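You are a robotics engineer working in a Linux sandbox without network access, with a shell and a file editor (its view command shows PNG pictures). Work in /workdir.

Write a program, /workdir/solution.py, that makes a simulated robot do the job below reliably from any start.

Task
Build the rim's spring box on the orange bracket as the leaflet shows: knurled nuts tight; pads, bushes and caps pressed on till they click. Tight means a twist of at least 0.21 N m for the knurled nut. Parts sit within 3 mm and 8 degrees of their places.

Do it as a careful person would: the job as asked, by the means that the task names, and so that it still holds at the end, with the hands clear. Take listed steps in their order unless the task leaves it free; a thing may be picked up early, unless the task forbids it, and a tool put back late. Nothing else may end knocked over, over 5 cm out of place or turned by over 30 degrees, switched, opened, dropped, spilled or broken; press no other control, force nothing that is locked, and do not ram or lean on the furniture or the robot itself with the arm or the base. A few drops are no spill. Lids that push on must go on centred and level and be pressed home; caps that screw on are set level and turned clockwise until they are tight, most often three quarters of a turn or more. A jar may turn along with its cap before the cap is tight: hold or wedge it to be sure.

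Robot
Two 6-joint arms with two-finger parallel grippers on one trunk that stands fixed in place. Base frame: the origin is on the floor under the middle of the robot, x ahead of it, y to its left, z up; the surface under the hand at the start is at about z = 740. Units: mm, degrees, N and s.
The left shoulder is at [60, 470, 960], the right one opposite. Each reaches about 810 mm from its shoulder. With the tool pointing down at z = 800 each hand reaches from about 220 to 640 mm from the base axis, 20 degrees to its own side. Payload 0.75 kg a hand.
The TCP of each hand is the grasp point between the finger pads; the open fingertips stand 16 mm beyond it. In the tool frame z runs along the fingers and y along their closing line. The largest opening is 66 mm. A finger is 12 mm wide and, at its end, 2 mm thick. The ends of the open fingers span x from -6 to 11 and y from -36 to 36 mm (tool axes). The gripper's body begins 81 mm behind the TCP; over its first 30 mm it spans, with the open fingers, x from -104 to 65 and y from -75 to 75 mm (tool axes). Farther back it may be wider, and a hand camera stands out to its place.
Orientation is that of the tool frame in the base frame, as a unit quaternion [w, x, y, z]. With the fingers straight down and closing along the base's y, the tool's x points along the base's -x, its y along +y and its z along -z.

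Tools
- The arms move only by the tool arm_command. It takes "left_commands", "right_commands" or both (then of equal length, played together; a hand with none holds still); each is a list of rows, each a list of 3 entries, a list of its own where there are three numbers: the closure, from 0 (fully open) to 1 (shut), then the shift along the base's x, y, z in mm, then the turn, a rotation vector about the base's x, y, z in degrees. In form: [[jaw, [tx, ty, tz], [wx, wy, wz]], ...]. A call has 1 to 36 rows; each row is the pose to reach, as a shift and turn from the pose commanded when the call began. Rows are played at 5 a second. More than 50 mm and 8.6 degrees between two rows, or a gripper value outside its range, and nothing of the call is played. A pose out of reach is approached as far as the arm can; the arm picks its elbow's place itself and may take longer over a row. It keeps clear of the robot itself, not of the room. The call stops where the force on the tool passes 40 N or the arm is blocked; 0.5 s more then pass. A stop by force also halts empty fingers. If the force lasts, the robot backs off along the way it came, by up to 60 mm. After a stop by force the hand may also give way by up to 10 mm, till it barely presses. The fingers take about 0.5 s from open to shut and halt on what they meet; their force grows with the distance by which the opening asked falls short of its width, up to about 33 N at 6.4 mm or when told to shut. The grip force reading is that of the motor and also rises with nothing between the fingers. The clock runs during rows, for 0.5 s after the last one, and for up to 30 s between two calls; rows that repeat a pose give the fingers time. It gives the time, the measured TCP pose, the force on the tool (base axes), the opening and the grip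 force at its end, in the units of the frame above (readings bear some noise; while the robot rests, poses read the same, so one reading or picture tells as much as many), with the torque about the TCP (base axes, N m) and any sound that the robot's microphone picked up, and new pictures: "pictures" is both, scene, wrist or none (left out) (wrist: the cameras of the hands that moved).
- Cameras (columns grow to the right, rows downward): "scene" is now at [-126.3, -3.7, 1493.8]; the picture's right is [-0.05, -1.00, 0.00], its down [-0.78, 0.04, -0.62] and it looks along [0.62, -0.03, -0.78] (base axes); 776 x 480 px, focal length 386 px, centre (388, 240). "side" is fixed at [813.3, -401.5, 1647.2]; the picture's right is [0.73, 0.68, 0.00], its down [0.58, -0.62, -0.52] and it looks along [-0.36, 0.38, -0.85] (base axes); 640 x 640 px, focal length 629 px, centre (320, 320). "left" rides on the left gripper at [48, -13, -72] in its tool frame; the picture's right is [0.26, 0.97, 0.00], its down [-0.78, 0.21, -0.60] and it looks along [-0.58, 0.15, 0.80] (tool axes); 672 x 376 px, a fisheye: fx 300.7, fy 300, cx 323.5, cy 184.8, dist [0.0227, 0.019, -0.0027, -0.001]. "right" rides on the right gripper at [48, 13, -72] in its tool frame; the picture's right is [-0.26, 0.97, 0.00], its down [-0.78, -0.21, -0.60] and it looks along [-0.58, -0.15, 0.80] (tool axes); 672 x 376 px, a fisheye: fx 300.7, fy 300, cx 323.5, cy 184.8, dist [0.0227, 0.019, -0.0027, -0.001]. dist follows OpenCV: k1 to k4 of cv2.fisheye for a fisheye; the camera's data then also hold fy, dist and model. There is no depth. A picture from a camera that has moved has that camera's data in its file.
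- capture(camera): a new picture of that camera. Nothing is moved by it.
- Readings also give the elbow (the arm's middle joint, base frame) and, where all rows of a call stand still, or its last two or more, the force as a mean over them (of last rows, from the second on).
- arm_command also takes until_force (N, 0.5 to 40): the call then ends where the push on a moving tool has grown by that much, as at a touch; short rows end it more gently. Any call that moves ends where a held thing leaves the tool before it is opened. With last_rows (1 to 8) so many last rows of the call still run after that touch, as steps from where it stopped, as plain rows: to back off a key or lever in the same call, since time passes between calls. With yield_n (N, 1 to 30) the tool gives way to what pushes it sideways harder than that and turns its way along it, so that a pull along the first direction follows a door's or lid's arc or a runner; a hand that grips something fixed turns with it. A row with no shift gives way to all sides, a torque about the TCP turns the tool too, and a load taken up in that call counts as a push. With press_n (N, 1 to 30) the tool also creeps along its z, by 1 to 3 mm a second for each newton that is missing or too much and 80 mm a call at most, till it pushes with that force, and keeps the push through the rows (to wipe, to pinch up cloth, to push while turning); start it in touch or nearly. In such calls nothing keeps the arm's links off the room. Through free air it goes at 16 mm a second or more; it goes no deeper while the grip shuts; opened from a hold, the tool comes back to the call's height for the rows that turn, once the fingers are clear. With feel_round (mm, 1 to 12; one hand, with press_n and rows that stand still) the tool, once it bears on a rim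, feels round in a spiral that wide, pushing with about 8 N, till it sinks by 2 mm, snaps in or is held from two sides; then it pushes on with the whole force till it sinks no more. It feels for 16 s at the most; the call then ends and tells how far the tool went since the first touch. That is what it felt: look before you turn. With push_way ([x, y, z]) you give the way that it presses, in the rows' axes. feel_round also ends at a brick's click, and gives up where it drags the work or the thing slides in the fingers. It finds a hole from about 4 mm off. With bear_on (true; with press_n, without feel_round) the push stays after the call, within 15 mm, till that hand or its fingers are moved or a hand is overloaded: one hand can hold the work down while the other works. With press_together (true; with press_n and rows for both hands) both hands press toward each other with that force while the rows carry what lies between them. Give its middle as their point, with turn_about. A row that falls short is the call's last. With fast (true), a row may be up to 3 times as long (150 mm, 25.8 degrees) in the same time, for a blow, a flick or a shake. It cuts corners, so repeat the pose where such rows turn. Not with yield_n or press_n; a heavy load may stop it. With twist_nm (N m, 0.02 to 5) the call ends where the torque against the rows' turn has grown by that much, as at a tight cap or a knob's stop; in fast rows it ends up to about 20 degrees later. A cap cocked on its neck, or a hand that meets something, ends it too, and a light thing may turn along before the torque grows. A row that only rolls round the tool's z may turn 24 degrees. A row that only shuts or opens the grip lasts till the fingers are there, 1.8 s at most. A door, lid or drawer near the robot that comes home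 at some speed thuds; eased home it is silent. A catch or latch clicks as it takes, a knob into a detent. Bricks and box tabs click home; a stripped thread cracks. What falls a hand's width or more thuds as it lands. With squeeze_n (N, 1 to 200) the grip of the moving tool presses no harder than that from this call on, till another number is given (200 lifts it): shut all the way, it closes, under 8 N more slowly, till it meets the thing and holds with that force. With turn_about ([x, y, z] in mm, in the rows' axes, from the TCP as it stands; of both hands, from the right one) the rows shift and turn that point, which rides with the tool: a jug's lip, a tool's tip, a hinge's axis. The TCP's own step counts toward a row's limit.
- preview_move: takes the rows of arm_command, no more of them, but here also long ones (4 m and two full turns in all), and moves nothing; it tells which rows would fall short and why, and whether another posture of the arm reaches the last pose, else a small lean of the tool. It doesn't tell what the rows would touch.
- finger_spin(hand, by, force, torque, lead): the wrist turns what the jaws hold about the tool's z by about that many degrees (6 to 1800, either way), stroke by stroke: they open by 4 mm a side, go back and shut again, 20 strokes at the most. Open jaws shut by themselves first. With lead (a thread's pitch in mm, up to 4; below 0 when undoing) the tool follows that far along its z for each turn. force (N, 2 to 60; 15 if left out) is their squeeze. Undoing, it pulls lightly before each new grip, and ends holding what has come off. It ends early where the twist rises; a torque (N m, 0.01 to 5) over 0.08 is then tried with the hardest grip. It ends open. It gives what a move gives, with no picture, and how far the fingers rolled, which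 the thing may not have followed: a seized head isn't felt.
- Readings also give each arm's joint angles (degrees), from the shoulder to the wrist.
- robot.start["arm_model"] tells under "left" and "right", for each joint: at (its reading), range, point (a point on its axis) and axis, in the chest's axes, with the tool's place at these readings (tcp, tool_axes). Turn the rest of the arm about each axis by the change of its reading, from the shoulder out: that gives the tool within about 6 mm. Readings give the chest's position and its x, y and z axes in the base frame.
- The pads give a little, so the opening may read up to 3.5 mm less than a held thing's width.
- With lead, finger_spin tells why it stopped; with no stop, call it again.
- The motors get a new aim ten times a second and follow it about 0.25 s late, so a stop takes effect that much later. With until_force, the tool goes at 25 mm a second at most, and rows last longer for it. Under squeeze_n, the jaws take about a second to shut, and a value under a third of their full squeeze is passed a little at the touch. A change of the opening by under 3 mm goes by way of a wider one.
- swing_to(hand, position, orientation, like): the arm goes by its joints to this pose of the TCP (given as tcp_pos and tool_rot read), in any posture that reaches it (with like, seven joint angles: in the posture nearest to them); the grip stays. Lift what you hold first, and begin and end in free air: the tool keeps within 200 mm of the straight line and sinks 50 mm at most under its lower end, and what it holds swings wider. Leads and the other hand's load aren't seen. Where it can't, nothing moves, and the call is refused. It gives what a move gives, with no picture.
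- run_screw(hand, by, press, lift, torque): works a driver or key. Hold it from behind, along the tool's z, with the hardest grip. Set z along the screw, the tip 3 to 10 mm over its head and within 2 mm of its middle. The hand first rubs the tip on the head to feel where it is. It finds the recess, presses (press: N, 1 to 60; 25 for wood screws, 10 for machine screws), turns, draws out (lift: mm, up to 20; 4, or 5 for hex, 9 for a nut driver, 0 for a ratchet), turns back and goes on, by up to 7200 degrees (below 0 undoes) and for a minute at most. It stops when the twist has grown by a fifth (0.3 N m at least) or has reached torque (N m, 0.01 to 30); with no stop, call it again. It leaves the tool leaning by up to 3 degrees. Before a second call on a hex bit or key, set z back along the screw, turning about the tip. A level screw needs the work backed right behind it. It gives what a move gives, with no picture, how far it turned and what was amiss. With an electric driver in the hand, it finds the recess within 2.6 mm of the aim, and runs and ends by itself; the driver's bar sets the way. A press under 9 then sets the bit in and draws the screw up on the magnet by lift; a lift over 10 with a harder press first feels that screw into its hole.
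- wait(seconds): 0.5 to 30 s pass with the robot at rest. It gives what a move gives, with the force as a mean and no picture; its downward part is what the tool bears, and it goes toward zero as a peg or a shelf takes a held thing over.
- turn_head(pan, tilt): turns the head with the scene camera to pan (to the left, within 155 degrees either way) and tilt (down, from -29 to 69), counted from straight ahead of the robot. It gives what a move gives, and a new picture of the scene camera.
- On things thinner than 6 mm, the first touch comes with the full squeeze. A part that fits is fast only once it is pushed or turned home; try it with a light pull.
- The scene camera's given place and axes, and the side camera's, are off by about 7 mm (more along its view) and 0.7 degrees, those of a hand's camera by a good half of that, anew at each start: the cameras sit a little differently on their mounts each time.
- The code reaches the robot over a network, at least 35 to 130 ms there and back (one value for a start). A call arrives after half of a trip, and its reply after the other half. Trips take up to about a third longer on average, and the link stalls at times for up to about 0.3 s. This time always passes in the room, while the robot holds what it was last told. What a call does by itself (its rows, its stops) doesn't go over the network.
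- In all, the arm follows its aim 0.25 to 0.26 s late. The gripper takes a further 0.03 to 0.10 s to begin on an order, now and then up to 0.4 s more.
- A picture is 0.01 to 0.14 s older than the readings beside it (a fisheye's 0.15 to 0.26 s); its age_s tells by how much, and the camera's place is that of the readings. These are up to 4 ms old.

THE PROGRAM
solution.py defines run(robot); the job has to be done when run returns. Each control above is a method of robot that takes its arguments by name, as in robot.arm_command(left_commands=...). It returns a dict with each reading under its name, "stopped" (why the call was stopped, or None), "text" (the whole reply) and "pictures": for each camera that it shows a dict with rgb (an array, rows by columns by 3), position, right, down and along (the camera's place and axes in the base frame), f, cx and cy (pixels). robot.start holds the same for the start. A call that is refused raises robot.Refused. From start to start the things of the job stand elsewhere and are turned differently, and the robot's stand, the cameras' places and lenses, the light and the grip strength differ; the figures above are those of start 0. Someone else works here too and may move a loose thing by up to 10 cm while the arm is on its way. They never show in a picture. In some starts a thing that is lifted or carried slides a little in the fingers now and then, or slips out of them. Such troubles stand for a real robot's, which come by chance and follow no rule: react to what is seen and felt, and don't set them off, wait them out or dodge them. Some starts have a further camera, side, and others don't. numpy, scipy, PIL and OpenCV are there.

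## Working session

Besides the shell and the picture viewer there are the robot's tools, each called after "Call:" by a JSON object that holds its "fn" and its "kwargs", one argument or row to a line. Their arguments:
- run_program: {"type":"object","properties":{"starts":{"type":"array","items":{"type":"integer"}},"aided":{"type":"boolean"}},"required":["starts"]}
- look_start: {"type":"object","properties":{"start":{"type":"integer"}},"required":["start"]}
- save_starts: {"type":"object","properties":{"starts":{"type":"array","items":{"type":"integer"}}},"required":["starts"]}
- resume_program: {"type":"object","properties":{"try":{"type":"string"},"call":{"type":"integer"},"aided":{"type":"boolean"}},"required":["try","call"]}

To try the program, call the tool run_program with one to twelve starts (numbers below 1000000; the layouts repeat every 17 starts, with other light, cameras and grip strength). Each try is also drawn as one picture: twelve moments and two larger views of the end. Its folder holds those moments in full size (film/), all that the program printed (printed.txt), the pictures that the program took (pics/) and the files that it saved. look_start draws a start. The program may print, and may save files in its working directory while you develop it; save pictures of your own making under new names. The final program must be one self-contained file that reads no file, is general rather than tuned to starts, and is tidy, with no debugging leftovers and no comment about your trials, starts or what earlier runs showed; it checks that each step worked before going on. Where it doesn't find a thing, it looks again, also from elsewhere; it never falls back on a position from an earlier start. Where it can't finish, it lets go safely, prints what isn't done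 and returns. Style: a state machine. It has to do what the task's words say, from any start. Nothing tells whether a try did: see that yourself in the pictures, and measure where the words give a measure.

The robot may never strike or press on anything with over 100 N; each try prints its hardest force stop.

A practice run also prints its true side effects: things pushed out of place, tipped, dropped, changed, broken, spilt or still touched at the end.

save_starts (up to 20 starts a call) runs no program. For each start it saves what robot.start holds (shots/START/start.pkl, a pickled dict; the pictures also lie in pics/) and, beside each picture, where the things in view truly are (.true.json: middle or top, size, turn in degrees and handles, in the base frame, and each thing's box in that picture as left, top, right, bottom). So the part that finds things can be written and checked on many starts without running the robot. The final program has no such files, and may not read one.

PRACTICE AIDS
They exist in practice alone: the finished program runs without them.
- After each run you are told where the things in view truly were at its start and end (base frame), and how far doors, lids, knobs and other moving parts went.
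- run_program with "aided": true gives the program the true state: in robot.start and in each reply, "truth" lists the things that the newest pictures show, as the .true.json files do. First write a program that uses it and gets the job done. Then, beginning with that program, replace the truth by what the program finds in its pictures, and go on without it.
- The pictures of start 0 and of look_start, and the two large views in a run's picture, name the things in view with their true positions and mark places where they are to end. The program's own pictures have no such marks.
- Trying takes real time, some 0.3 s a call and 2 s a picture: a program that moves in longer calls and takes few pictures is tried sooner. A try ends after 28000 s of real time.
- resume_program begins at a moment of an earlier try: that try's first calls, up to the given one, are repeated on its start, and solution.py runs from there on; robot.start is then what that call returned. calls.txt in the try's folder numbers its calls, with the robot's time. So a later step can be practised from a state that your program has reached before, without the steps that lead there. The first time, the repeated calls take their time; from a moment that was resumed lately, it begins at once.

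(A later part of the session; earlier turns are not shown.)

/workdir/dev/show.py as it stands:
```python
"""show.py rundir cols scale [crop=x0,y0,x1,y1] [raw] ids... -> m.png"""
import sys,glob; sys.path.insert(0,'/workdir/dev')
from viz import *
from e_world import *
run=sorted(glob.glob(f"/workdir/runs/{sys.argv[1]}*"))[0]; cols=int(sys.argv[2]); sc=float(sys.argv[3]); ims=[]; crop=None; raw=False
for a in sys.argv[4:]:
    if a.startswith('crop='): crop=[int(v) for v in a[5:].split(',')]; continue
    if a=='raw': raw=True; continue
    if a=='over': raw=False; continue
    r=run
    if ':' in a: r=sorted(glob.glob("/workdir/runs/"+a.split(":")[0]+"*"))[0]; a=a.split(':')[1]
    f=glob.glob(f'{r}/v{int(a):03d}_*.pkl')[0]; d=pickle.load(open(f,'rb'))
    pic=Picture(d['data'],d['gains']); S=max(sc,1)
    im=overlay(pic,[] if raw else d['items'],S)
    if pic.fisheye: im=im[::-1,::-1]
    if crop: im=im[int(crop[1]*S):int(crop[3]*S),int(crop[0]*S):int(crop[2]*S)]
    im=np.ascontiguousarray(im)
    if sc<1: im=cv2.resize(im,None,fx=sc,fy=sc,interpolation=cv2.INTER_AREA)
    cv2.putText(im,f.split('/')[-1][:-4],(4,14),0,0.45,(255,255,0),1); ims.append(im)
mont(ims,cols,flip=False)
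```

```bash
cd /workdir; W=200 ./L 047_start28 "==== FIT pin cap" "  part " | head -36 | cut -c1-200; for d in runs/04[57]_*; do awk -v d=$(basename $d) '/==== FIT pin cap/{p=1} /==== (FIX|RECOVER)/{p=0} p && /line up|feed/{s=$0; sub(/^\[[^]]*\]/,"",s); gsub(/  +/," ",s); if ($0 ~ /feed/) print d, last, "|", s; last=s}' $d/log.txt; done | sed 's/\[ /[/g'
```

```text
364 ==== FIT pin cap
365 sight bracket [-0.1 0.2 0.2 0. 0. -0.] share 0.93 270 v171_bracket
365 place [-26.5 -17.3 -86.5] 24.0
366 play 22 cmd [51.9 26. 112.1 44.3 28.3 -75.2] q [51.5 26.4 112.6 44.9 29.2 -76.4] sag [0.4 -1.1 -1.9 -1.8 0.2 2.2] 384 [1.4, -0.5, 2.5]
367 sight bracket [0.2 1.4 -0.9 0.2 0.1 -0.2] share 0.91 281 v172_bracket
367 part [0.7 -0. -1.2 -0. 0.4 -0.] share 0.87 cover 0.99 75 v173_part
367 in hand pin cap [0.6 -0. -1.2 -0. 0.4 -0.] 0.87
367 settle [-0.6 -1.3 18.] 18.1 -1.3 tilt 0.5
368 play 11 cmd [51.7 28.5 111.7 48.9 26.5 -80.4] q [51.3 29.1 112.9 50.2 26.9 -82.5] sag [0.3 -1.3 -1. -0.8 -0.7 1.3] 383 [-2.8, 2.6, 1.7]
368 settle [0.7 -1.4 -0.1] 0.7 -1.4 tilt 0.5
369 sight bracket [-0.5 0.3 -0.4 0.1 -0.1 -0.1] share 0.88 256 v174_bracket
369 part [-0.1 0. 0.1 0. 0. 0.] share 0.94 cover 1.0 81 v175_part
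369 in hand pin cap [-0.1 0. 0.1 0. 0. 0.] 0.94
369 line up 1.2 8.2 [-0.4 -0.3 -0.1]
369 settle [1.1 1.2 0.2] 1.2 1.2 tilt 0.5
370 play 3 cmd [51.6 27.6 112.1 49.2 26.8 -80.] q [51.3 29.1 112.8 49.9 27.3 -81.4] sag [0.3 -1.4 -0.8 -1. -0.7 1.8] 383 [-0.6, -0.1, -2.3]
370 settle [0.3 1.2 0.4] 0.5 1.1 tilt 0.6
371 sight bracket [-0. -0.2 0.1 0. 0. 0.] share 0.9 261 v176_bracket
371 part [-0. 0. 0. 0. 0. 0.] share 0.93 cover 1.0 80 v177_part
371 in hand pin cap [-0. 0. 0. 0. 0. 0.] 0.93
371 line up 0.4 8.3 [0.2 -0.2 0.5]
372 play 6 cmd [53.2 29.9 108.8 46.1 26.2 -76.] q [51.9 30.4 110.5 47. 27.2 -78.5] sag [0.3 -1.4 -0.8 -0.9 -0.7 1.5] 393 [-4.5, 12.5, 3.7]
372 feed 3.0 [-1.7 5.4 9.1] [0. 0.3 -0.2] [-4.5, 12.5, 3.7]
373 play 4 cmd [53.5 29.7 108.4 46.4 26. -76.] q [52. 30.5 110.2 46.8 27.2 -78.] sag [0.3 -1.4 -0.8 -0.9 -0.7 1.5] 394 [-3.8, 11.8, 2.2]
373 push 5 11.9 [-1.6 5.7 7.9] [0.2 0.3 -0.1] [-3.8, 11.8, 2.2]
373 MISSED at [-1.6 5.7 7.9]
374 SAID the left tool went since the first touch: [0.0, -6.5, 1.4]
374 felt [-0.1 5.7 0.7]
375 sight bracket [0. -0.9 0.3 -0.1 0. 0.] share 0.92 291 v178_bracket
375 part [-0. 0. 0.1 -0. 0. -0.] share 0.88 cover 1.0 76 v179_part
375 in hand pin cap [-0. 0. 0.1 -0. 0. -0.] 0.88
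375 ==== FIX pin cap
376 play 5 cmd [53.7 30.4 107.7 45.8 26.9 -74.9] q [52.9 31.1 109.3 46.7 26.7 -76.5] sag [0.3 -1.4 -0.8 -0.9 -0.7 1.5] 397 [-1.0, 18.4, 4.4]
376 feed -2.0 [-2.5 4.5 1.2] [0.8 0.2 -0.2] [-1.0, 18.4, 4.4]
377 play 4 cmd [51.9 27.7 112.2 41.4 24.4 -74.4] q [48.9 28.3 112.8 41.4 26.6 -75.7] sag [0.7 -0.8 0. -0.9 -1.9 0.8] 383 [-2.2, -15.4, 1.5]
378 play 4 cmd [54. 30.2 107.2 46.1 26.7 -74.9] q [52.9 31.3 109. 47.3 27. -77.6] sag [0.3 -1.4 -0.8 -0.9 -0.7 1.5] 398 [-0.8, 18.5, 2.9]
045_start0  line up 0.5 6.8 [-0.2 -0.4 0.6] |  feed 4.5 [-1.3 0.4 5.5] [-0.2 0.2 0.1] [-2.6, 3.9, 1.7]
045_start1  line up 0.6 8.9 [-0.2 -0.5 -0.3] |  feed 4.5 [-0.3 0.2 4.5] [0.1 -0.1 -0.3] [-2.4, 4.3, 1.3]
045_start12  line up 0.3 8.8 [-0.5 -0. 0.3] |  feed 4.5 [-0.2 0.6 5.5] [-0. -0.2 -0.2] [-3.4, 4.0, 1.2]
045_start15  line up 0.6 6.4 [-0.1 0.2 0.2] |  feed 4.5 [-1.1 3.1 9.4] [-0. 0.4 -0.3] [-3.6, 9.8, 4.0]
045_start15  line up 0.3 6.7 [-0. -0.3 -0.1] |  feed 4.5 [-0.8 -0.3 5.6] [-0.4 0.1 -0.2] [-2.9, 4.1, 1.6]
045_start16  line up 0.4 8.6 [0.1 0.3 0.3] |  feed 4.5 [-0.5 0.4 4.5] [-0.1 -0.2 -0.2] [-2.6, 3.2, 2.1]
045_start4  line up 0.3 11.2 [0.4 1.3 -0.4] |  feed 4.5 [-0.6 2.2 8.4] [-0. 0.3 0.4] [-3.0, 7.9, 2.6]
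045_start5  line up 0.3 9.2 [0.4 0.2 -0. ] |  feed 4.5 [0.1 3.7 7.4] [-0. 0.3 -0.1] [-4.3, 10.3, 5.0]
045_start5  line up 0.4 7.5 [-0.5 -0.2 0.9] |  feed 4.5 [0.6 2.3 6.2] [-0.3 0.2 -0.1] [-3.7, 7.6, 2.5]
045_start5  line up 0.5 6.5 [-0.1 1. -0.3] |  feed 4.5 [-1. 1.5 4.8] [0. 0.2 -0.3] [-3.5, 5.1, 1.0]
045_start5  line up 0.6 4.2 [-0.3 -1. 0.4] |  feed 4.5 [-0.4 0.9 6. ] [0. -0.1 0. ] [-3.2, 4.9, 2.3]
045_start5  line up 0.8 8.5 [-0.4 0. -0.2] |  feed 4.5 [-0.1 -0.7 5.6] [0.1 0.3 0.1] [-1.5, 3.7, 2.0]
045_start7  line up 0.2 5.0 [0.1 -0.6 -0.6] |  feed 4.5 [-0.3 0.3 5.4] [-0.3 -0.1 -0.2] [-3.2, 4.5, 1.3]
045_start9  line up 0.4 6.2 [-0.1 -0.7 0.4] |  feed 4.5 [-0.1 -0.4 3.4] [-0.1 0.2 -0.2] [-3.6, 4.2, 0.1]
047_start18  line up 0.3 7.0 [-0.1 0. -0.1] |  feed 3.0 [-0.5 0.7 3. ] [-0. 0.1 -0.2] [-2.5, 3.1, 0.9]
047_start19  line up 0.6 6.6 [0.1 -0.1 0.3] |  feed 3.0 [-0.5 1. 3. ] [-0.1 -0.1 -0.1] [-3.2, 3.8, 1.3]
047_start20  line up 0.3 5.5 [0.2 -0.6 0.2] |  feed 3.0 [-0.5 0.3 4.3] [-0.1 0.2 -0. ] [-2.7, 4.4, 2.4]
047_start21  line up 0.6 9.3 [0.3 0.3 0.1] |  feed 3.0 [-0.5 0.2 3.7] [-0.1 0.3 -0. ] [-3.0, 4.3, 1.5]
047_start22  line up 0.5 5.8 [-0.3 -0.4 -0.1] |  feed 3.0 [-0.1 -0.1 2.8] [-0.2 0.1 -0.1] [-2.7, 3.7, 1.5]
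047_start23  line up 0.4 8.1 [-0.1 0.4 0.2] |  feed 3.0 [-1. -0.1 4.7] [-0.1 0.1 -0.2] [-3.3, 3.6, 2.2]
047_start24  line up 0.8 8.8 [-0.1 -0.4 0.1] |  feed 3.0 [-0.9 0.6 1.9] [-0.5 -0.3 -0.1] [-3.1, 4.2, 1.9]
047_start27  line up 0.6 7.1 [-0.2 -0.1 -0.1] |  feed 3.0 [-0.6 0.1 4. ] [-0.2 0.1 0.2] [-2.4, 4.8, 0.9]
047_start28  line up 0.4 8.3 [0.2 -0.2 0.5] |  feed 3.0 [-1.7 5.4 9.1] [0. 0.3 -0.2] [-4.5, 12.5, 3.7]
047_start28  line up 0.5 10.0 [-0.2 0.5 1.2] |  feed 3.0 [-1.4 5.3 7.8] [0. 0.3 0.1] [-4.3, 10.2, 5.4]
047_start28  line up 0.7 6.4 [-0.5 0.2 -0.1] |  feed 3.0 [-1. 0.8 4.2] [-0.2 0.1 -0.2] [-1.8, 3.5, 2.3]
047_start30  line up 0.3 7.7 [-0. 0.4 0.1] |  feed 3.0 [-0.7 0.3 4.4] [0. 0.2 0.2] [-1.8, 4.5, 2.1]
047_start31  line up 0.3 8.1 [-0.2 0.3 0.3] |  feed 3.0 [-0.8 0.5 2.8] [-0.4 -0.1 -0.2] [-2.9, 5.3, 2.4]
```

```bash
cd /workdir; W=170 ./L 047_start25 "==== FIT pin$" "  part |play|settle" | head -34 | cut -c1-170;  for d in runs/04[57]_*; do awk -v d=$(basename $d) '/==== FIT pin$/{p=1; printf "\n%s", d} /==== (SECURE|RECOVER)/{p=0} p && /feed|felt|sight/{s=$0; sub(/^\[[^]]*\]/,"",s); gsub(/  +/," ",s); if ($0 ~ /feed/) {split(s,a,"]"); printf "%s]%s] |", a[1], a[3]; f=1} else if (f) {split(s,a,"]"); printf "%s] |", a[1]}} /==== SECURE/{f=0}' $d/log.txt; done | sed 's/\[ /[/g; s/sight bracket//g; s/feed//g' | cut -c1-330
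```

```text
259 ==== FIT pin
259 place [-0. -0. 90.3] 2.0
261 sight bracket [-0.3 1.2 -0.7 0.4 0.9 -0.4] share 0.96 113 v121_bracket
261 part [2.4 -0. -1.7 -0. 0.1 -0.1] share 0.85 cover 0.83 217 v122_part
261 in hand pin [2.3 -0. -1.6 -0. 0.1 -0.1] 0.85
263 sight bracket [0.2 1. 1.2 0.6 -0.2 -0.7] share 0.62 36 v123_bracket
263 part [0. 0.1 -0.1 0. -0. -0.2] share 0.91 cover 0.77 232 v124_part
263 in hand pin [0. 0.1 -0.1 0. -0. -0.2] 0.91
263 line up 0.8 10.8 [-1.3 0.4 0.3]
264 feed -47.5 [1.9 0.5 -53.6] [0.3 0.8 0.5] [-3.1, -9.4, 0.6]
265 push 5 10.4 [1.1 -0.7 -50.3] [0.1 0.5 0.3] [-4.1, -11.0, 0.6]
265 MISSED at [1.1 -0.7 -50.3]
266 SAID the right tool went since the first touch: [1.6, 8.5, 0.3] | stopped in row 3 (right hand): it sank and bears again, or is held from two sides; the commanded pos
266 felt [1.5 -2.8 -41.8]
267 sight bracket [4.3 5.6 -0. -0.1 0.7 -0.9] share 0.85 91 v125_bracket
267 part [-0.2 0.1 -0.4 0. -0.3 -0.1] share 0.81 cover 0.72 207 v126_part
267 in hand pin [-0.1 0.1 -0.4 0. -0.3 -0.1] 0.81
267 ==== FIX pin
268 feed -32.1 [3.3 -0.3 -37.2] [0.3 0.9 0.4] [-2.2, -4.7, 2.0]
269 feed -16.0 [4.6 -1.4 -25.5] [0.6 1.4 0.8] [-2.2, -7.2, 0.1]
270 sight bracket [3.2 0.6 0.1 0.1 0.1 -0.2] share 0.95 138 v127_bracket
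270 part [-1.2 0.2 -1.1 0. -1.6 1.] share 0.69 cover 0.63 177 v128_part
270 part [-1.2 0.2 -1.1 0. -1.6 1.] share 0.69 cover 0.63 177 v129_part
270 part [0.4 -0.1 -3.5 -0. -0.5 0.7] share 0.55 cover 0.67 140 v130_part
270 in hand pin [-0.8 0.1 -1.2 0. -1.6 1.] 0.69
274 ==== SECURE pin
276 sight bracket [-7.9 -4.3 -2.6 -0.6 -2.7 -1.] share 0.91 650 v131_bracket
277 sight bracket [-1.1 0.1 0.8 -0. -0.2 0.2] share 0.9 646 v132_bracket
277 part [0.9 0.3 -23. -0. -1. 0.] share 0.84 cover 0.33 145 v133_part
277 INSPECT pin [0.9 0.3 -66.5 -0. -1. 0.] 0.84 0.33 TRUE [254.0,-108.0,767.0]T85
284 sight bracket [0.4 0.3 -2.3 -0.5 0. -0.8] share 0.76 125 v134_bracket
286 sight bracket [2. 0.3 0.6 -0.1 -0.4 0.] share 0.84 141 v135_bracket
286 push pin [-0.9 1.8 -92.9] [-2.4, -2.5, 1.3] TRUE [254.0,-108.0,766.0]T83
288 sight bracket [3.7 0.3 0.1 0.1 0.1 -0.2] share 0.79 211 v136_bracket

045_start0  -47.5 [0.4 0.6 -47.4] [-2.6, -3.1, 1.2] |  -31.6 [1. -0. -31.6] [-1.6, -4.8, 0.6] |  -15.8 [1.1 0.5 -16.1] [-2.8, -4.7, 0.3] |  0.0 [0.7 0.1 0.5] [-2.0, -5.7, 2.6] |  [0.2 -2.3 0. 0. 0.5 0.2] |
045_start1  -47.5 [-0.2 -0.3 -46.2] [-2.6, -4.2, 0.7] |  -30.8 [0.4 0.4 -29.7] [-2.4, -4.8, 0.1] |  -15.4 [0.9 0.2 -14.3] [-2.4, -4.7, 0.2] |  0.0 [0.9 -0.7 0.6] [-1.9, -4.6, 0.6] |  [-0.2 0.1 -0.3 0.2 0.2 0. ] |
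045_start12  -47.5 [-0.5 0.2 -48.6] [-3.6, -4.7, 0.8] |  -32.4 [1.3 0.1 -33. ] [-2.1, -4.1, 0.6] |  -16.2 [1.5 -0.5 -16.9] [-2.2, -4.7, 0.4] |  0.0 [0.5 -1.8 -2. ] [-2.3, -8.2, 4.7] |  [1.7 3. 0.8 -0.7 -0.1 0.2] |
045_start15  -47.5 [1.2 -0.3 -48.9] [-1.8, -4.5, -0.7] |  -32.6 [0.9 -1. -34. ] [-2.3, -3.9, 1.2] |  -16.3 [0.5 -0.5 -16.4] [-1.0, -4.0, -0.1] |  0.0 [1.6 -0.8 0.1] [-1.8, -4.7, 1.0] |  [1.4 -0.5 -0.1 0. 0.2 0. ] |
045_start16  -47.5 [0.3 0.2 -48.2] [-3.4, -4.2, 1.7] |  -32.1 [1.1 0.9 -31.7] [-3.0, -5.1, -0.5] |  -16.1 [1.1 1.5 -15.5] [-4.1, -5.2, 0.8] |  0.0 [0.7 1.7 -0.1] [-3.6, -6.0, 1.0] |  [-1.1 -2.1 0.6 -0.2 0.3 -0. ] |
045_start4  -47.5 [0. -0.8 -46.1] [-1.3, -3.1, 0.6] |  -30.8 [-0.3 -0.6 -30.5] [-2.9, -4.3, 0.7] |  -15.4 [0.3 0. -14.3] [-2.8, -5.3, 1.2] |  0.0 [0.8 0.5 -0.4] [-2.0, -4.3, 0.5] |  [-0.2 -1.1 0.9 -0. 0. -0.1] |
045_start5  -47.5 [-0.5 -1.8 -48. ] [-2.5, -3.9, 0.9] |  -32.0 [0.1 -1.8 -33.5] [-2.1, -5.0, 0.8] |  -16.0 [-0. -2. -17.5] [-2.2, -5.2, 0.2] |  0.0 [-0. -1.9 -1.8] [-2.3, -6.6, 3.0] |  [2.8 -3.4 2.3 -0.5 -0.2 0.4] |
045_start7  -47.5 [0.4 -1.1 -47.1] [-2.8, -4.8, -0.2] |  -31.4 [0.2 -1.5 -31.6] [-2.5, -5.6, 1.1] |  -15.7 [1.3 -1.6 -16. ] [-2.6, -5.1, 0.8] |  0.0 [0.5 -1.5 0.4] [-1.4, -4.4, 0.1] |  [0.6 -1.2 0.3 0.1 0.4 -0.1] |
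045_start9  -47.5 [-0.4 -0.5 -47.8] [-1.3, -4.6, 0.2] |  -31.9 [-0.3 -0.3 -32. ] [-0.6, -5.5, 0.2] |  -15.9 [0.6 -1.2 -16.6] [-1.2, -4.9, 2.0] |  0.0 [0.4 -2.2 -1.9] [-2.1, -5.6, 0.7] |  [3.3 -3.3 1.3 -0.1 0.1 0.3] |
047_start18  -47.5 [0.6 -0.2 -48.6] [-2.4, -4.2, 0.2] |  -32.4 [0.2 0.2 -33.2] [-1.7, -4.4, 0.6] |  -16.2 [0.3 -0.8 -18. ] [-2.4, -5.8, 0.8] |  0.0 [0.3 -0.8 -1. ] [-3.5, -5.0, 1.2] |  [-0.2 -2.2 0.8 0. 0.3 0.2] |
047_start19  -47.5 [-0.2 -0.4 -47.2] [-3.0, -5.1, 0.4] |  -31.5 [0.2 1. -31.6] [-2.6, -4.6, 0.1] |  -15.7 [0.5 0.6 -16.3] [-3.4, -5.6, 0.0] |  0.0 [1.8 0.6 -0.1] [-2.7, -6.4, 0.5] |  [-0.3 -2.5 0.7 -0.1 -0. -0.2] |
047_start20  -47.5 [0.5 -1.7 -49. ] [-2.8, -4.8, 0.5] |  -32.7 [2.1 -0.7 -33.8] [-3.1, -4.7, -0.3] |  -16.3 [2.1 -1.2 -16.8] [-3.1, -5.8, 0.9] |  0.0 [2.6 -0.5 -2.8] [-3.2, -8.2, 1.5] |  [-0.7 -0.1 0.9 0. 0. 0.1] |
047_start21  -47.5 [-0. 0.4 -48.9] [-2.1, -3.9, 0.6] |  -32.6 [-0.5 0.2 -34.8] [-2.6, -4.9, -0.5] |  -16.3 [-0.2 -0.5 -17.4] [-3.3, -5.4, 0.4] |  0.0 [-0.8 -0.6 -1.5] [-1.6, -2.3, 0.1] |  [0.6 -0.3 0.9 -0.1 -0.1 0.1] |
047_start22  -47.5 [-0.1 -0.9 -47.4] [-2.9, -4.9, 0.4] |  -31.6 [0.1 -0. -31.5] [-2.9, -4.6, 0.3] |  -15.8 [0. -0.7 -16.5] [-2.8, -5.7, -0.1] |  0.0 [0.5 -0.6 0.2] [-2.5, -5.7, 0.7] |  [1.9 -0.7 0.9 -0.1 -0.3 -0. ] |
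047_start23  -47.5 [1.4 -1.5 -45.7] [-2.3, -3.4, 0.5] |  -30.4 [0.7 -0.8 -29.7] [-2.8, -4.3, 0.3] |  -15.2 [1.6 -0.7 -15.6] [-1.9, -5.4, 1.1] |  0.0 [1.3 -1.6 -2. ] [-1.4, -6.4, 2.7] |  [0.3 0.3 0.3 -0.1 0.3 1.2] |
047_start24  -47.5 [1.1 1.2 -47.6] [-2.2, -4.8, -0.1] |  -31.8 [1.7 1. -32.2] [-2.0, -5.0, 0.4] |  -15.9 [1.7 0.9 -16.2] [-2.9, -4.5, 0.2] |  0.0 [1.7 1.1 -0.8] [-3.1, -4.7, 0.8] |  [-0.7 1.1 -0.4 0.3 0.4 0.1] |
047_start25  -47.5 [1.9 0.5 -53.6] [-3.1, -9.4, 0.6] | felt [1.5 -2.8 -41.8] |  [4.3 5.6 -0. -0.1 0.7 -0.9] |  -32.1 [3.3 -0.3 -37.2] [-2.2, -4.7, 2.0] |  -16.0 [4.6 -1.4 -25.5] [-2.2, -7.2, 0.1] |  [3.2 0.6 0.1 0.1 0.1 -0.2] |
047_start27  -47.5 [0.5 -1.4 -47.4] [-2.4, -4.3, -0.7] |  -31.6 [0. -1. -32.1] [-2.2, -4.5, -0.1] |  -15.8 [0.7 -0.6 -15.3] [-1.4, -4.9, 0.4] |  0.0 [0.9 -0.3 0.1] [-1.1, -3.0, -0.9] |  [0.5 -0.3 0.7 0.1 -0. 0.1] |
047_start28  -47.5 [-0.2 0.8 -47.2] [-2.0, -4.4, 0.5] |  -31.5 [0.3 -0.6 -31.6] [-2.9, -5.6, -0.1] |  -15.7 [1. 0. -16.1] [-2.7, -5.2, -0.4] |  0.0 [0.8 -0.6 -1.2] [-2.0, -2.6, 0.3] |  [-0.2 -0.8 0.6 -0.2 0. 0.4] |
047_start30  -47.5 [0.3 0.3 -46.7] [-3.0, -4.5, 0.3] |  -31.2 [0.7 0.7 -30.7] [-1.7, -5.1, -0.1] |  -15.6 [2.1 0.5 -15.4] [-2.5, -3.9, 0.8] |  0.0 [1.9 0.2 0.6] [-1.6, -4.8, 1.1] |  [0.1 -1.2 0.8 0. 0.4 -0.1] |
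047_start31  -47.5 [-0.1 -0.6 -48. ] [-3.5, -4.4, 0.3] |  -32.0 [0.5 0. -32.9] [-1.5, -4.4, 1.0] |  -16.0 [0.5 -0.2 -17.3] [-3.5, -5.1, 0.7] |  0.0 [1. 0.5 -1.3] [-4.3, -4.1, 0.3] |  [-0.8 -0.8 -0.3 0. 0.3 0. ] |
```

```bash
cd /workdir; for d in runs/04[57]_*; do awk -v d=$(basename $d) '/==== FIT pin$/{p=1; printf "\n%s", d} /feed/{p=0} p && /sight/{s=$0; sub(/^\[[^]]*\]/,"",s); gsub(/  +/," ",s); sub(/v[0-9]*_.*/,"",s); printf "%s|", s}' $d/log.txt; done | sed 's/\[ /[/g; s/sight bracket//g; s/share//g' | cut -c1-230; python3 dev/show.py 047_start25 2 1.0 over 121 123 125 127
```

```text
045_start0  [-1.3 2.6 -1.3 0. -0.4 -0.3]  0.97 72 |  [0.1 0.2 0.4 0.1 0. 0.3]  0.66 27 |  [-0.3 0. 0.1 0.1 0. 0.1]  0.91 39 |
045_start1  [-0.8 1.3 -0. -0. -0.2 0.2]  0.99 69 |  [-0.4 0.2 0.2 0. 0. -0. ]  0.92 36 |  [1. -0.5 0. -0. 0.1 -0.1]  0.94 50 |  [-1. 0. 0.1 0.1 -0. 0. ]  0.93 39 |  [0.5 -0.2 0.1 -0. 0. 0. ]  0.96 44 |
045_start12  [1.5 0.5 -0.4 1. -0.2 1.1]  0.96 111 |  [-0.9 0.3 0.6 0. 0. -0.2]  0.83 53 |  [-0.7 -2.6 0.6 -0. 0.1 -1. ]  0.73 51 |  [-0.3 -0.5 0.2 -0. 0. -0. ]  0.69 50 |
045_start15  [-1.2 0.9 -0.4 0.2 -0.1 -0.1]  0.97 88 |  [0.3 0.4 0.5 0. 0. 0.1]  0.68 40 |
045_start16  [-0.3 2.7 0.3 0.3 -0.4 0.4]  0.92 101 |  [0. 0.4 0.2 0.1 -0. -0.3]  0.92 68 |  [0.2 -0.3 0. 0.1 0. 0. ]  0.71 59 |
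045_start4  [1. 1.8 0.7 0.4 -0.4 0.1]  0.97 113 |  [-0.1 0. 0. -0.1 0. -0. ]  0.87 39 |  [-0.1 0.3 -0. -0. 0. -0. ]  0.93 53 |
045_start5  [3.1 2.2 0.7 0.2 -0.5 -0.3]  0.89 85 |  [-0.4 0.6 0.2 0.1 -0. -0.2]  0.91 52 |  [0. -0.4 -0.7 -0. -0. -0.2]  0.93 42 |
045_start7  [-1.6 4. 0.1 0.4 -0.5 0.2]  0.91 92 |  [0.1 -0.1 0.3 0.1 0. 0.2]  0.78 62 |
045_start9  [3.3 3.8 1.1 0.4 -0.7 -0.4]  0.91 69 |  [-0.2 0.3 0. 0.1 -0. -0.1]  0.88 36 |  [0.1 0. 0.2 0.1 0. -0. ]  0.71 39 |
047_start18  [-1. 3.4 -0.3 0.4 -0.5 -0. ]  0.91 95 |  [0.4 0.1 -0. 0.1 -0. -0.1]  0.86 60 |
047_start19  [2.6 2.8 0.3 -0.4 -0. 0.1]  0.88 126 |  [0.1 -0.9 -0.2 0.3 -0.1 0.2]  0.92 61 |  [-0. -0.1 -0. 0.2 -0. -0. ]  0.83 52 |
047_start20  [-0.7 0.6 0.3 0.3 0.1 0.2]  0.95 101 |  [-0.4 0.5 0.2 -0.1 0. -0.1]  0.95 57 |
047_start21  [1.3 1.2 1.2 0.6 -0.2 0.4]  0.94 96 |  [-0.1 0.1 0.2 -0. 0. -0.2]  0.96 44 |  [0. 0.2 -0. -0. 0. -0.1]  0.93 40 |
047_start22  [5. -1.6 1.7 -0.1 -0.6 -0.3]  0.93 114 |  [-0.6 0.4 0. -0.1 0. -0.1]  0.75 40 |  [0.1 0.1 -0. -0. -0. -0. ]  0.88 46 |
047_start23  [-1.4 2.2 1.6 0.7 -0.2 -1. ]  0.92 73 |  [0.1 0.2 0.1 0.1 -0. -0.2]  0.85 52 |  [-0.3 0.1 -0.1 0.1 -0. -0. ]  0.93 51 |  [0.5 -0.1 -0.1 0. 0. -0. ]  0.9 46 |
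047_start24  [-1.6 3.2 1.7 0.8 -0.3 0.7]  0.93 95 |  [0.1 0.1 -0.1 0. -0. -0.3]  0.9 73 |  [-0.1 -0.1 -0.2 -0. -0. -0.1]  0.83 65 |
047_start25  [-0.3 1.2 -0.7 0.4 0.9 -0.4]  0.96 113 |  [0.2 1. 1.2 0.6 -0.2 -0.7]  0.62 36 |
047_start27  [-0.1 0.2 -0.2 -0.2 0. -0.2]  0.95 87 |  [0.3 0.3 0.5 0.1 0. 0.1]  0.91 50 |
047_start28  [-0.4 -0.2 -2.1 -0.2 0.2 -0.2]  0.96 94 |  [0.6 0.2 0.5 -0.1 0.1 0. ]  0.76 34 |  [0. -0.5 0. -0.1 0. -0. ]  0.93 42 |
047_start30  [0.3 3.2 1.2 0.5 -0.3 0.4]  0.96 110 |  [-0.3 0.4 -0. 0.1 -0. -0. ]  0.89 57 |  [0.5 0.1 -0.1 0.1 -0. -0.1]  0.92 54 |  [0.1 0.3 0.1 0.1 0. 0.1]  0.92 61 |
047_start31  [-0.9 -0.9 -1. -0.3 -0.1 0.3]  0.91 74 |  [0.2 -0.1 -0.1 -0. 0. -0.1]  0.88 30 |  [0.3 -0. -0.1 -0.1 0. -0.1]  0.88 35 |
```

View /workdir/m.png

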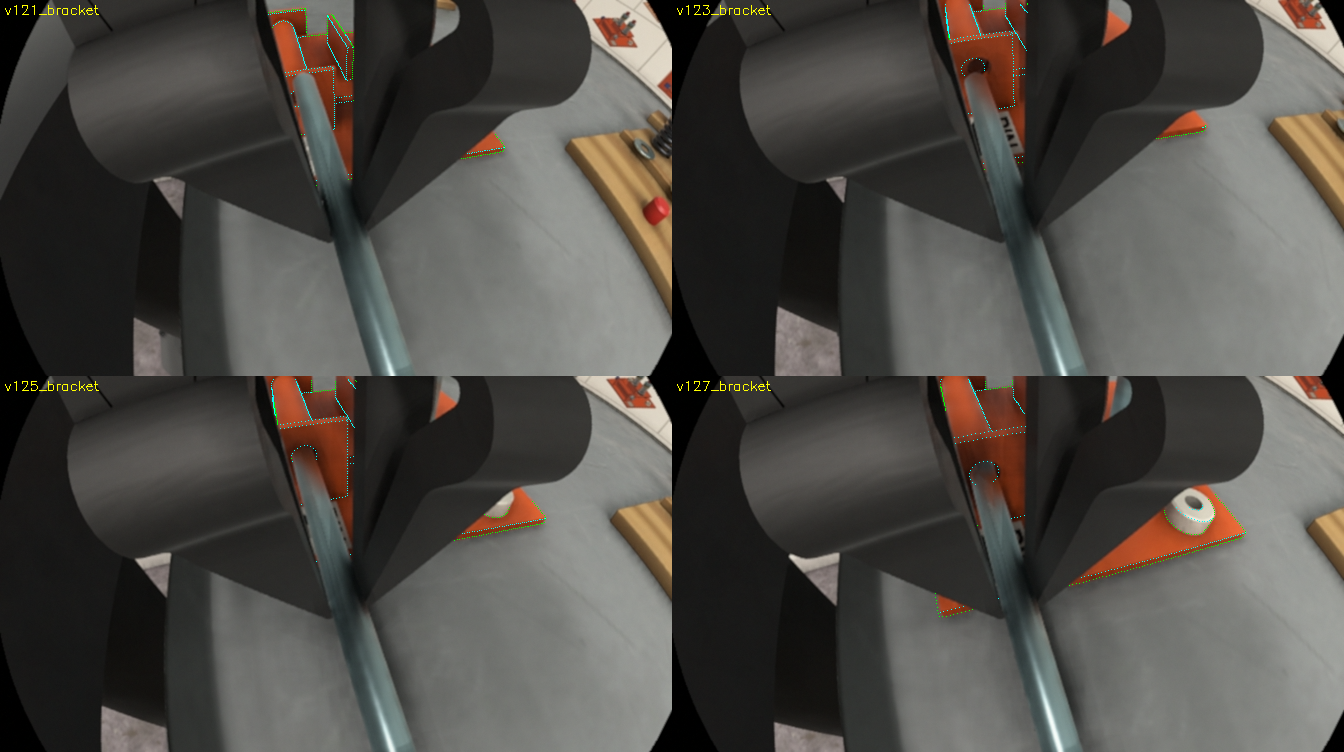

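```bash
cd /workdir; ./S 047; W=150 ./L 047_start21 "CKPT 9 " "  part |play|settle|sight|in hand|line up| off |gap" | awk '/CKPT 13 /{exit} {print}' | cut -c1-150 | head -90
```

```text
047_start18 steps=19 #560 CHECK DOUBTS keeper 4.435553013171017|#979 the thread cap is not where it was|
047_start19 steps=19 #370 the cup is not where it was|
047_start20 steps=19 #647 the nut is not where it was|
047_start21 steps=19 #214 the rocker is not where it was|#515 the spring is not on its seat|#611 CHECK DOUBTS keeper 8.5736230961583|
047_start22 steps=19 #504 CHECK DOUBTS spring 3.2723846208997998|#552 CHECK DOUBTS spring 4.613902311974016|#571 the right arm was stopped in row 10 (right hand): the held thing left the tool|#592 the keeper is not where it was|#611 the keeper is not where it was|#633 the keeper is not where it was|
047_start23 steps=19 #592 the washer is not on its seat|#612 the washer is not on its seat|#682 the bracket is not where it was|#736 the washer is nowhere to be seen|#754 CHECK DOUBTS washer None|
047_start24 steps=19 #127 the bush is not where it was|#504 CHECK DOUBTS spring 6.055202148478884|#517 CHECK DOUBTS spring 5.293569278130917|#531 CHECK DOUBTS spring 3.6608285913886505|#587 CHECK DOUBTS spring 4.77009353426817|#600 CHECK DOUBTS spring 7.237919311040201|
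047_start25 steps=5 #297 the right arm was stopped in row 3 (right hand): the held thing left the tool|#329 the pin is not on its seat|#360 the pin is not on its seat|#373 the right arm does not reach|#418 the pin is not where it was|#449 the right arm was stopped in row 1 (right hand): the force on the tool passed its limit at|
047_start27 steps=19 #489 CHECK DOUBTS spring 3.6798303979306297|#503 CHECK DOUBTS spring 6.070446738064305|#568 CHECK DOUBTS spring 5.301821812666731|
047_start28 steps=19 #208 the left arm was stopped in row 9 (left hand): the held thing left the tool|#386 the pin cap does not click|#423 the pin does not go home|#505 the pin cap does not click|
047_start30 steps=19 #605 CHECK DOUBTS spring 5.5|
047_start31 steps=17 #68 the bush is not where it was|#556 CHECK DOUBTS spring 5.159676527955355|#1027 the thread cap does not click|#1083 the thread cap does not click|#1265 the thread cap does not click|#1312 the left arm was stopped in row 8 (left hand): the force on the tool passed its limit at |
473 CKPT 9 call 473
473 ==== FETCH spring
476 hold spring tool [0. 0. 36.] 8.0
478 part [-0.2 -0.1 0. 0. 0. -0.] share 1.0 cover 0.91 159 v214_part
480 part [-0.1 -0.1 0.1 0. -0. -0.] share 1.0 cover 0.94 159 v216_part
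484 part [-0.2 0.1 0.2 0.1 -0.2 -0.] share 0.89 cover 0.94 85 v218_part
485 ==== FIT spring
485 place [0. 0.2 60.] 6.0
487 part [0.2 0. -0.2 0.1 -0.4 -0.] share 0.95 cover 0.87 89 v220_part
490 part [-0. -0. -0. 0.1 -0. 0.] share 1.0 cover 0.88 95 v222_part
494 part [0. -0. -0. 0.1 -0. 0.] share 0.99 cover 0.88 93 v224_part
495 dip [-1.9 0.6 73.2] [-5.6, -9.4, -1.0]
495 ==== FIX spring
496 feed 53.9 [-0.9 0.1 54.2] [-0.1 -0.2 0.4] [6.2, 11.2, -1.2]
497 feed 34.7 [-0.7 1.7 34.9] [0.2 -0.2 0.1] [1.4, 1.3, 1.7]
498 feed 15.5 [-2.5 0.6 11.9] [0. 0.3 0.] [-2.9, -5.7, 1.2]
500 part [0.1 0. -0. 0. 0. -0.] share 0.66 cover 0.73 61 v226_part
500 part [0.1 0. -0. 0. 0. -0.] share 0.66 cover 0.73 61 v227_part
505 part [0.2 -0. 0. 0. 0. 0.] share 0.56 cover 0.81 53 v229_part
505 part [0.2 -0. 0. 0. 0. 0.] share 0.56 cover 0.81 53 v230_part
506 NEST dip [1.6 0.5 6.3] [-0.1, 0.6, 6.3]
507 feed 15.5 [1.3 1.3 14.9] [0.2 -0.3 -0.] [5.5, 11.1, -3.1]
509 part [0. 0. -0. 0. 0. 0.] share 0.6 cover 0.8 57 v232_part
509 part [0. 0. -0. 0. 0. 0.] share 0.6 cover 0.8 57 v233_part
510 NEST dip [2.4 0.7 6.1] [-3.4, -5.8, 5.7]
513 ==== SECURE spring
513 ==== CHECK spring
515 part [0.2 -1.4 2.9 1.2 0.3 0.] share 0.48 cover 0.74 45 v235_part
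515 INSPECT spring [0.2 -1.4 2.9 1.2 0.3 0.] 0.48 0.74 TRUE [338.0,10.0,797.0]T8 [543.0,-198.0,774.0]
515 TROUBLE the spring is not on its seat
515 ==== RECOVER spring
515 CKPT trouble515 call 515
520 ==== SEARCH spring
522 part [0.4 -0.9 -36. 1. 0.5 0.] share 0.68 cover 0.93 61 v238_part
522 INSPECT spring [0.4 -0.9 2.2 1. 0.5 0.] 0.68 0.93 TRUE [338.0,10.0,797.0]T8 [543.0,-198.0,774.0]
522 ==== SECURE spring
522 ==== CHECK spring
524 part [0.5 -0.7 0.6 0.9 0.7 0.] share 0.59 cover 0.89 48 v240_part
524 INSPECT spring [0.5 -0.7 0.6 0.9 0.7 0.] 0.59 0.89 TRUE [338.0,10.0,797.0]T8 [543.0,-198.0,774.0]
524 ==== NEXT spring
524 CKPT 10 call 524
524 ==== FETCH spring
524 hold spring tool [0. 0. 6.] 5.0
526 part [-0.2 0. -0. -0. -0. 0.] share 0.91 cover 0.93 145 v242_part
528 part [-0. -0. -0. -0. -0. -0.] share 0.89 cover 0.91 142 v244_part
532 part [1.7 -0.1 0.1 0.1 -0.2 0.] share 0.7 cover 0.9 73 v246_part
532 part [1.8 -0.1 0.1 0.1 -0.2 0.] share 0.69 cover 0.9 70 v247_part
533 ==== FIT spring
533 place [-0. 0.2 60.] 4.0
535 part [0.4 -0. -0.4 0.1 -1.5 0.] share 0.75 cover 0.88 76 v249_part
537 part [-0. 0. -0. 0.1 -0. 0.] share 0.81 cover 0.87 81 v251_part
545 part [0. 0. -0. 0.1 -0. 0.] share 0.8 cover 0.87 80 v253_part
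546 dip [0.2 0.6 77.2] [-0.8, -1.5, 0.7]
547 push 5 1.9 [-0.3 0.8 73.1] [0.1 1.7 -0.3] [-1.2, -1.3, 1.9]
547 ==== FIX spring
548 feed 53.9 [0.9 -0.3 56.5] [-0.1 -0.4 0.2] [5.0, 8.1, -1.2]
549 feed 34.7 [0.1 0.7 35.8] [0.1 -0.3 -0.2] [1.0, 1.9, 2.1]
550 feed 15.5 [-0.7 0.7 16.7] [0. -0.4 -0.2] [-0.1, 1.1, 2.4]
552 part [0.2 0. 0. 0. 0. -0.] share 0.57 cover 0.74 56 v255_part
552 part [0.2 0. 0. 0. 0. -0.] share 0.57 cover 0.74 56 v256_part
555 part [0.1 0. 0. 0. -0. -0.] share 0.62 cover 0.74 61 v258_part
555 part [0.1 0. 0. 0. -0. -0.] share 0.62 cover 0.74 61 v259_part
556 NEST dip [-1. 1. 0.6] [-1.5, -1.2, 1.4]
559 ==== SECURE spring
559 ==== CHECK spring
561 part [-0.3 -0.3 -1.4 0.1 -0.6 0.] share 0.66 cover 0.82 56 v261_part
561 INSPECT spring [-0.3 -0.3 -1.4 0.1 -0.6 0.] 0.66 0.82 TRUE [338.0,10.0,797.0]T8 [337.0,-46.0,791.0]
561 ==== NEXT keeper
561 CKPT 11 call 561
561 ==== FETCH keeper
561 hold keeper tool [0. 0. 0.] 2.0
563 part [-0.6 0.2 -0. -0. -0. -0.] share 0.77 cover 0.55 54 v263_part
565 part [-0.1 0. 0. 0. 0. -0.] share 0.55 cover 0.56 42 v265_part
570 part [0. 0. -0. 0. -0. -0.] share 0.19 cover 0.42 11 v267_part
570 part [0. 0. -0. 0. -0. -0.] share 0.17 cover 0.42 10 v268_part
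571 ==== FIT keeper
571 place [0. 0. 60.] 1.0
573 part [-0. -0. -0.2 -0. 0.1 0.] share 0.24 cover 0.47 14 v270_part
573 part [-0.1 -0. -0.2 -0. 0.1 0.] share 0.22 cover 0.49 13 v271_part
573 part [-2.2 -0.1 -3.2 -0. -1.3 0.] share 0.42 cover 0.62 27 v272_part
575 part [-0.2 -0. -0. 0. 0. 0.] share 0.21 cover 0.48 12 v274_part
575 part [-0.2 -0. -0. -0. 0. 0.] share 0.21 cover 0.48 12 v275_part
580 part [-0.1 -0. -0. -0. 0. 0.] share 0.21 cover 0.45 12 v277_part
580 part [-0.1 -0. -0. -0. 0. 0.] share 0.21 cover 0.45 12 v278_part
583 part [-0.1 -0. -0. -0. 0. 0.] share 0.22 cover 0.46 13 v280_part
583 part [-0.1 -0. -0. -0. 0. 0.] share 0.22 cover 0.46 13 v281_part
588 part [-0.1 -0. -0. -0. 0. 0.] share 0.19 cover 0.43 11 v283_part
588 part [-0.1 -0. -0. -0. 0. 0.] share 0.21 cover 0.43 12 v284_part
589 dip [0.2 0.1 32.3] [1.1, 0.9, 2.2]
589 ==== FIX keeper
```

```bash
cd /workdir; W=200 ./L 047_start31 "TROUBLE the thread cap does not click" "  part |play|settle|sight|line up| off |push|feed|dip" | cut -c1-200 | head -90
```

```text
1027 TROUBLE the thread cap does not click
1027 ==== RECOVER thread cap
1027 CKPT trouble1027 call 1027
1031 ==== FIT thread cap
1031 place [2.5 -4.8 54.] 19.0
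1033 part [-1.6 -0. -1. 0. 0.1 -0.] share 0.35 cover 0.79 28 v409_part
1033 part [-1.6 -0. -1.1 0. 0.1 -0.] share 0.35 cover 0.78 28 v410_part
1033 part [-4.3 -0. -1. -0. -0.1 0.] share 0.14 cover 0.78 10 v411_part
1033 in hand thread cap [-1.6 -0. -1. 0. 0.1 -0.] 0.35
1043 part [0.2 0. 0. 0. 0. -0.] share 0.33 cover 0.77 26 v413_part
1043 part [0.2 0. 0. 0. 0. -0.] share 0.33 cover 0.77 26 v414_part
1043 in hand thread cap [-0. 0. -0. 0. 0. 0.] 0.27
1053 part [-0.4 0. -0. 0. 0. -0.] share 0.33 cover 0.75 26 v416_part
1053 part [-0.3 0. -0. 0. 0. -0.] share 0.33 cover 0.75 26 v417_part
1053 in hand thread cap [-0. 0. -0. 0. 0. 0.] 0.27
1063 part [0.2 0. 0. 0. 0. -0.] share 0.28 cover 0.76 22 v419_part
1063 part [0.2 0. 0. 0. 0. -0.] share 0.28 cover 0.76 22 v420_part
1063 in hand thread cap [-0. 0. -0. 0. 0. 0.] 0.27
1073 part [0.3 -0. 0. 0. 0. 0.] share 0.28 cover 0.8 22 v422_part
1073 part [0.3 -0. 0. 0. 0. 0.] share 0.28 cover 0.8 22 v423_part
1073 in hand thread cap [-0. 0. -0. 0. 0. 0.] 0.27
1074 ==== FIX thread cap
1083 TROUBLE the thread cap does not click
1083 ==== RECOVER thread cap
1083 CKPT trouble1083 call 1083
1092 laid [-5.5 -4.7 -3.4 -1.2 1.3 0.1] [-2.7, -1.3, 1.4]
1098 ==== SEARCH thread cap
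1101 survey bracket [316.6 -6.4] 0.5 0.59 0.82
1101 survey right tray [430.3 -245.] 2.2 0.85 0.85
1101 survey left tray [445. 285.6] -0.7 0.89 0.78
1101 survey rack [648. -263.1] 9.2 0.75 0.97
1101 HUNT thread cap [455. -75. 7.5] [(0.58, [440.0, -80.0, 0.0])] v426_head
1103 LOOK FOR thread cap [440. -80. 0.] 125 [(np.float64(1.25), 'table', [443.0, -80.0, 8.0], [0.7, 0.7, -0.0])] TRUE [461.0,-86.0,748.0]T90 v428_hunt
1105 LOOK FOR thread cap [442.5 -80.3 7.6] 63.75 [(np.float64(1.23), 'table', [443.0, -80.0, 7.0], [0.7, 0.7, -0.0])] TRUE [461.0,-86.0,748.0]T90 v430_hunt
1107 LOOK FOR thread cap [442.8 -79.8 7.4] 63.75 [(np.float64(1.24), 'table', [443.0, -80.0, 8.0], [0.7, 0.7, -0.0])] TRUE [461.0,-86.0,748.0]T90 v432_hunt
1107 ==== NEXT thread cap
1107 CKPT 17 call 1107
1107 ==== FETCH thread cap
1107 hold thread cap tool [-33.6 85.4 33.6] inf
1107 ==== REGRASP thread cap
1110 regrasp right hold 90 tip 0 [273.5 -171.2 8.] [0.9 -0.5 0.] total 130.6555413824505 rest 126.91580130051989
1112 part [1.1 0.8 -0.6 -0. 0. -1.4] share 0.86 cover 1.0 77 v433_part
1114 part [-0.5 0.5 -0.2 -0. 0. 0.5] share 0.79 cover 1.0 72 v434_part
1121 gap 14.9 31.7
1122 part [-1.7 -0. -0.2 -0. 0. -0.] share 0.4 cover 0.96 29 v435_part
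1122 part [-1.8 -0. -0.2 -0. 0. -0.] share 0.39 cover 0.96 28 v436_part
1122 in hand thread cap [-1.7 -0. -0.2 -0. 0. -0.] 0.4
1126 laid [-1.8 -1.6 -2.1 -1.9 1.8 0.4] [-2.1, -3.8, 6.5]
1130 ==== SEARCH thread cap
1133 survey bracket [316.6 -6.4] 0.5 0.58 0.83
1133 survey right tray [430.4 -245.] 2.3 0.85 0.84
1133 survey left tray [444.9 285.6] -0.7 0.89 0.78
1133 survey rack [648. -262.9] 9.2 0.75 0.97
1133 HUNT thread cap [273.5 -171.2 8.] [(0.66, [285.0, -170.0, 0.0])] v438_head
1135 LOOK FOR thread cap [285. -170. 0.] 125 [(np.float64(1.14), 'table', [281.0, -169.0, 7.0], [-0.9, 0.5, -0.0])] TRUE [303.0,-175.0,748.0]T90 v440_hunt
1137 LOOK FOR thread cap [281.1 -168.7 7.4] 63.75 [(np.float64(1.22), 'table', [283.0, -169.0, 8.0], [0.9, -0.5, -0.0])] TRUE [303.0,-175.0,748.0]T90 v442_hunt
1139 LOOK FOR thread cap [282.9 -168.9 8.] 63.75 [(np.float64(1.2), 'table', [282.0, -169.0, 8.0], [-0.9, 0.5, -0.0])] TRUE [303.0,-175.0,748.0]T90 v444_hunt
1139 ==== NEXT thread cap
1139 CKPT 17 call 1139
1139 ==== FETCH thread cap
1139 hold thread cap tool [-60.3 39.6 144.5] 780.0
1139 ==== REGRASP thread cap
1142 regrasp right hold 90 tip 0 [273.5 -278.8 8.] [0.9 0.5 0.] total 124.78129869045746 rest 120.80054463480266
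1144 part [0.6 0.4 0.5 -0. -0. 1.] share 0.95 cover 0.98 83 v445_part
1146 part [-0.2 0.1 0.1 -0. -0. -0.3] share 0.92 cover 0.99 85 v446_part
1151 gap 14.8 32.4
1152 part [0.6 -0.1 -0.1 0. 0. 0.] share 0.96 cover 0.96 74 v447_part
1152 in hand thread cap [0.6 -0.1 -0.1 0. 0. 0.] 0.96
1156 laid [-5.1 -2.6 -0.9 -1.5 1.9 -0.1] [-2.7, -3.3, 19.5]
1160 ==== SEARCH thread cap
1163 survey bracket [316.6 -6.4] 0.5 0.59 0.82
1163 survey right tray [430.3 -245.] 2.3 0.85 0.85
1163 survey left tray [444.9 285.6] -0.7 0.89 0.77
1163 survey rack [648. -263.2] 9.2 0.75 0.97
1163 HUNT thread cap [273.5 -278.8 8.] [(0.58, [275.0, -280.0, 0.0])] v449_head
1165 LOOK FOR thread cap [275. -280. 0.] 125 [(np.float64(1.27), 'table', [274.0, -278.0, 7.0], [0.9, 0.5, 0.0])] TRUE [295.0,-285.0,748.0]T90 v451_hunt
1167 LOOK FOR thread cap [274.3 -278.2 7.3] 63.75 [(np.float64(1.26), 'table', [275.0, -278.0, 7.0], [0.9, 0.5, 0.0])] TRUE [295.0,-285.0,748.0]T90 v453_hunt
1169 LOOK FOR thread cap [274.5 -278.1 7.2] 63.75 [(np.float64(1.26), 'table', [275.0, -278.0, 7.0], [0.9, 0.5, 0.0])] TRUE [295.0,-285.0,748.0]T90 v455_hunt
1169 ==== NEXT thread cap
1169 CKPT 17 call 1169
1169 ==== FETCH thread cap
1169 hold thread cap tool [-13.3 48.8 28.4] 577.0
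1169 ==== REGRASP thread cap
1172 regrasp right hold 60 tip -1 [455. -75. 0.] [0. 0. 1.] total 60.73009314617222 rest 20.31021752178862
1174 part [-0.8 1.3 -0.1 -0. 0. -0.7] share 0.86 cover 0.86 75 v456_part
1176 part [0. 0.4 -0.2 -0. 0. -0.5] share 0.87 cover 0.89 80 v457_part
1184 gap 13.9 31.8
1185 part [-0.4 -0. -0. -0. 0. 0.] share 0.48 cover 0.8 45 v458_part
1185 part [-0.4 -0. -0. -0. 0. 0.] share 0.48 cover 0.8 45 v459_part
1185 in hand thread cap [-0.4 -0. -0. -0. 0. 0.] 0.48
```

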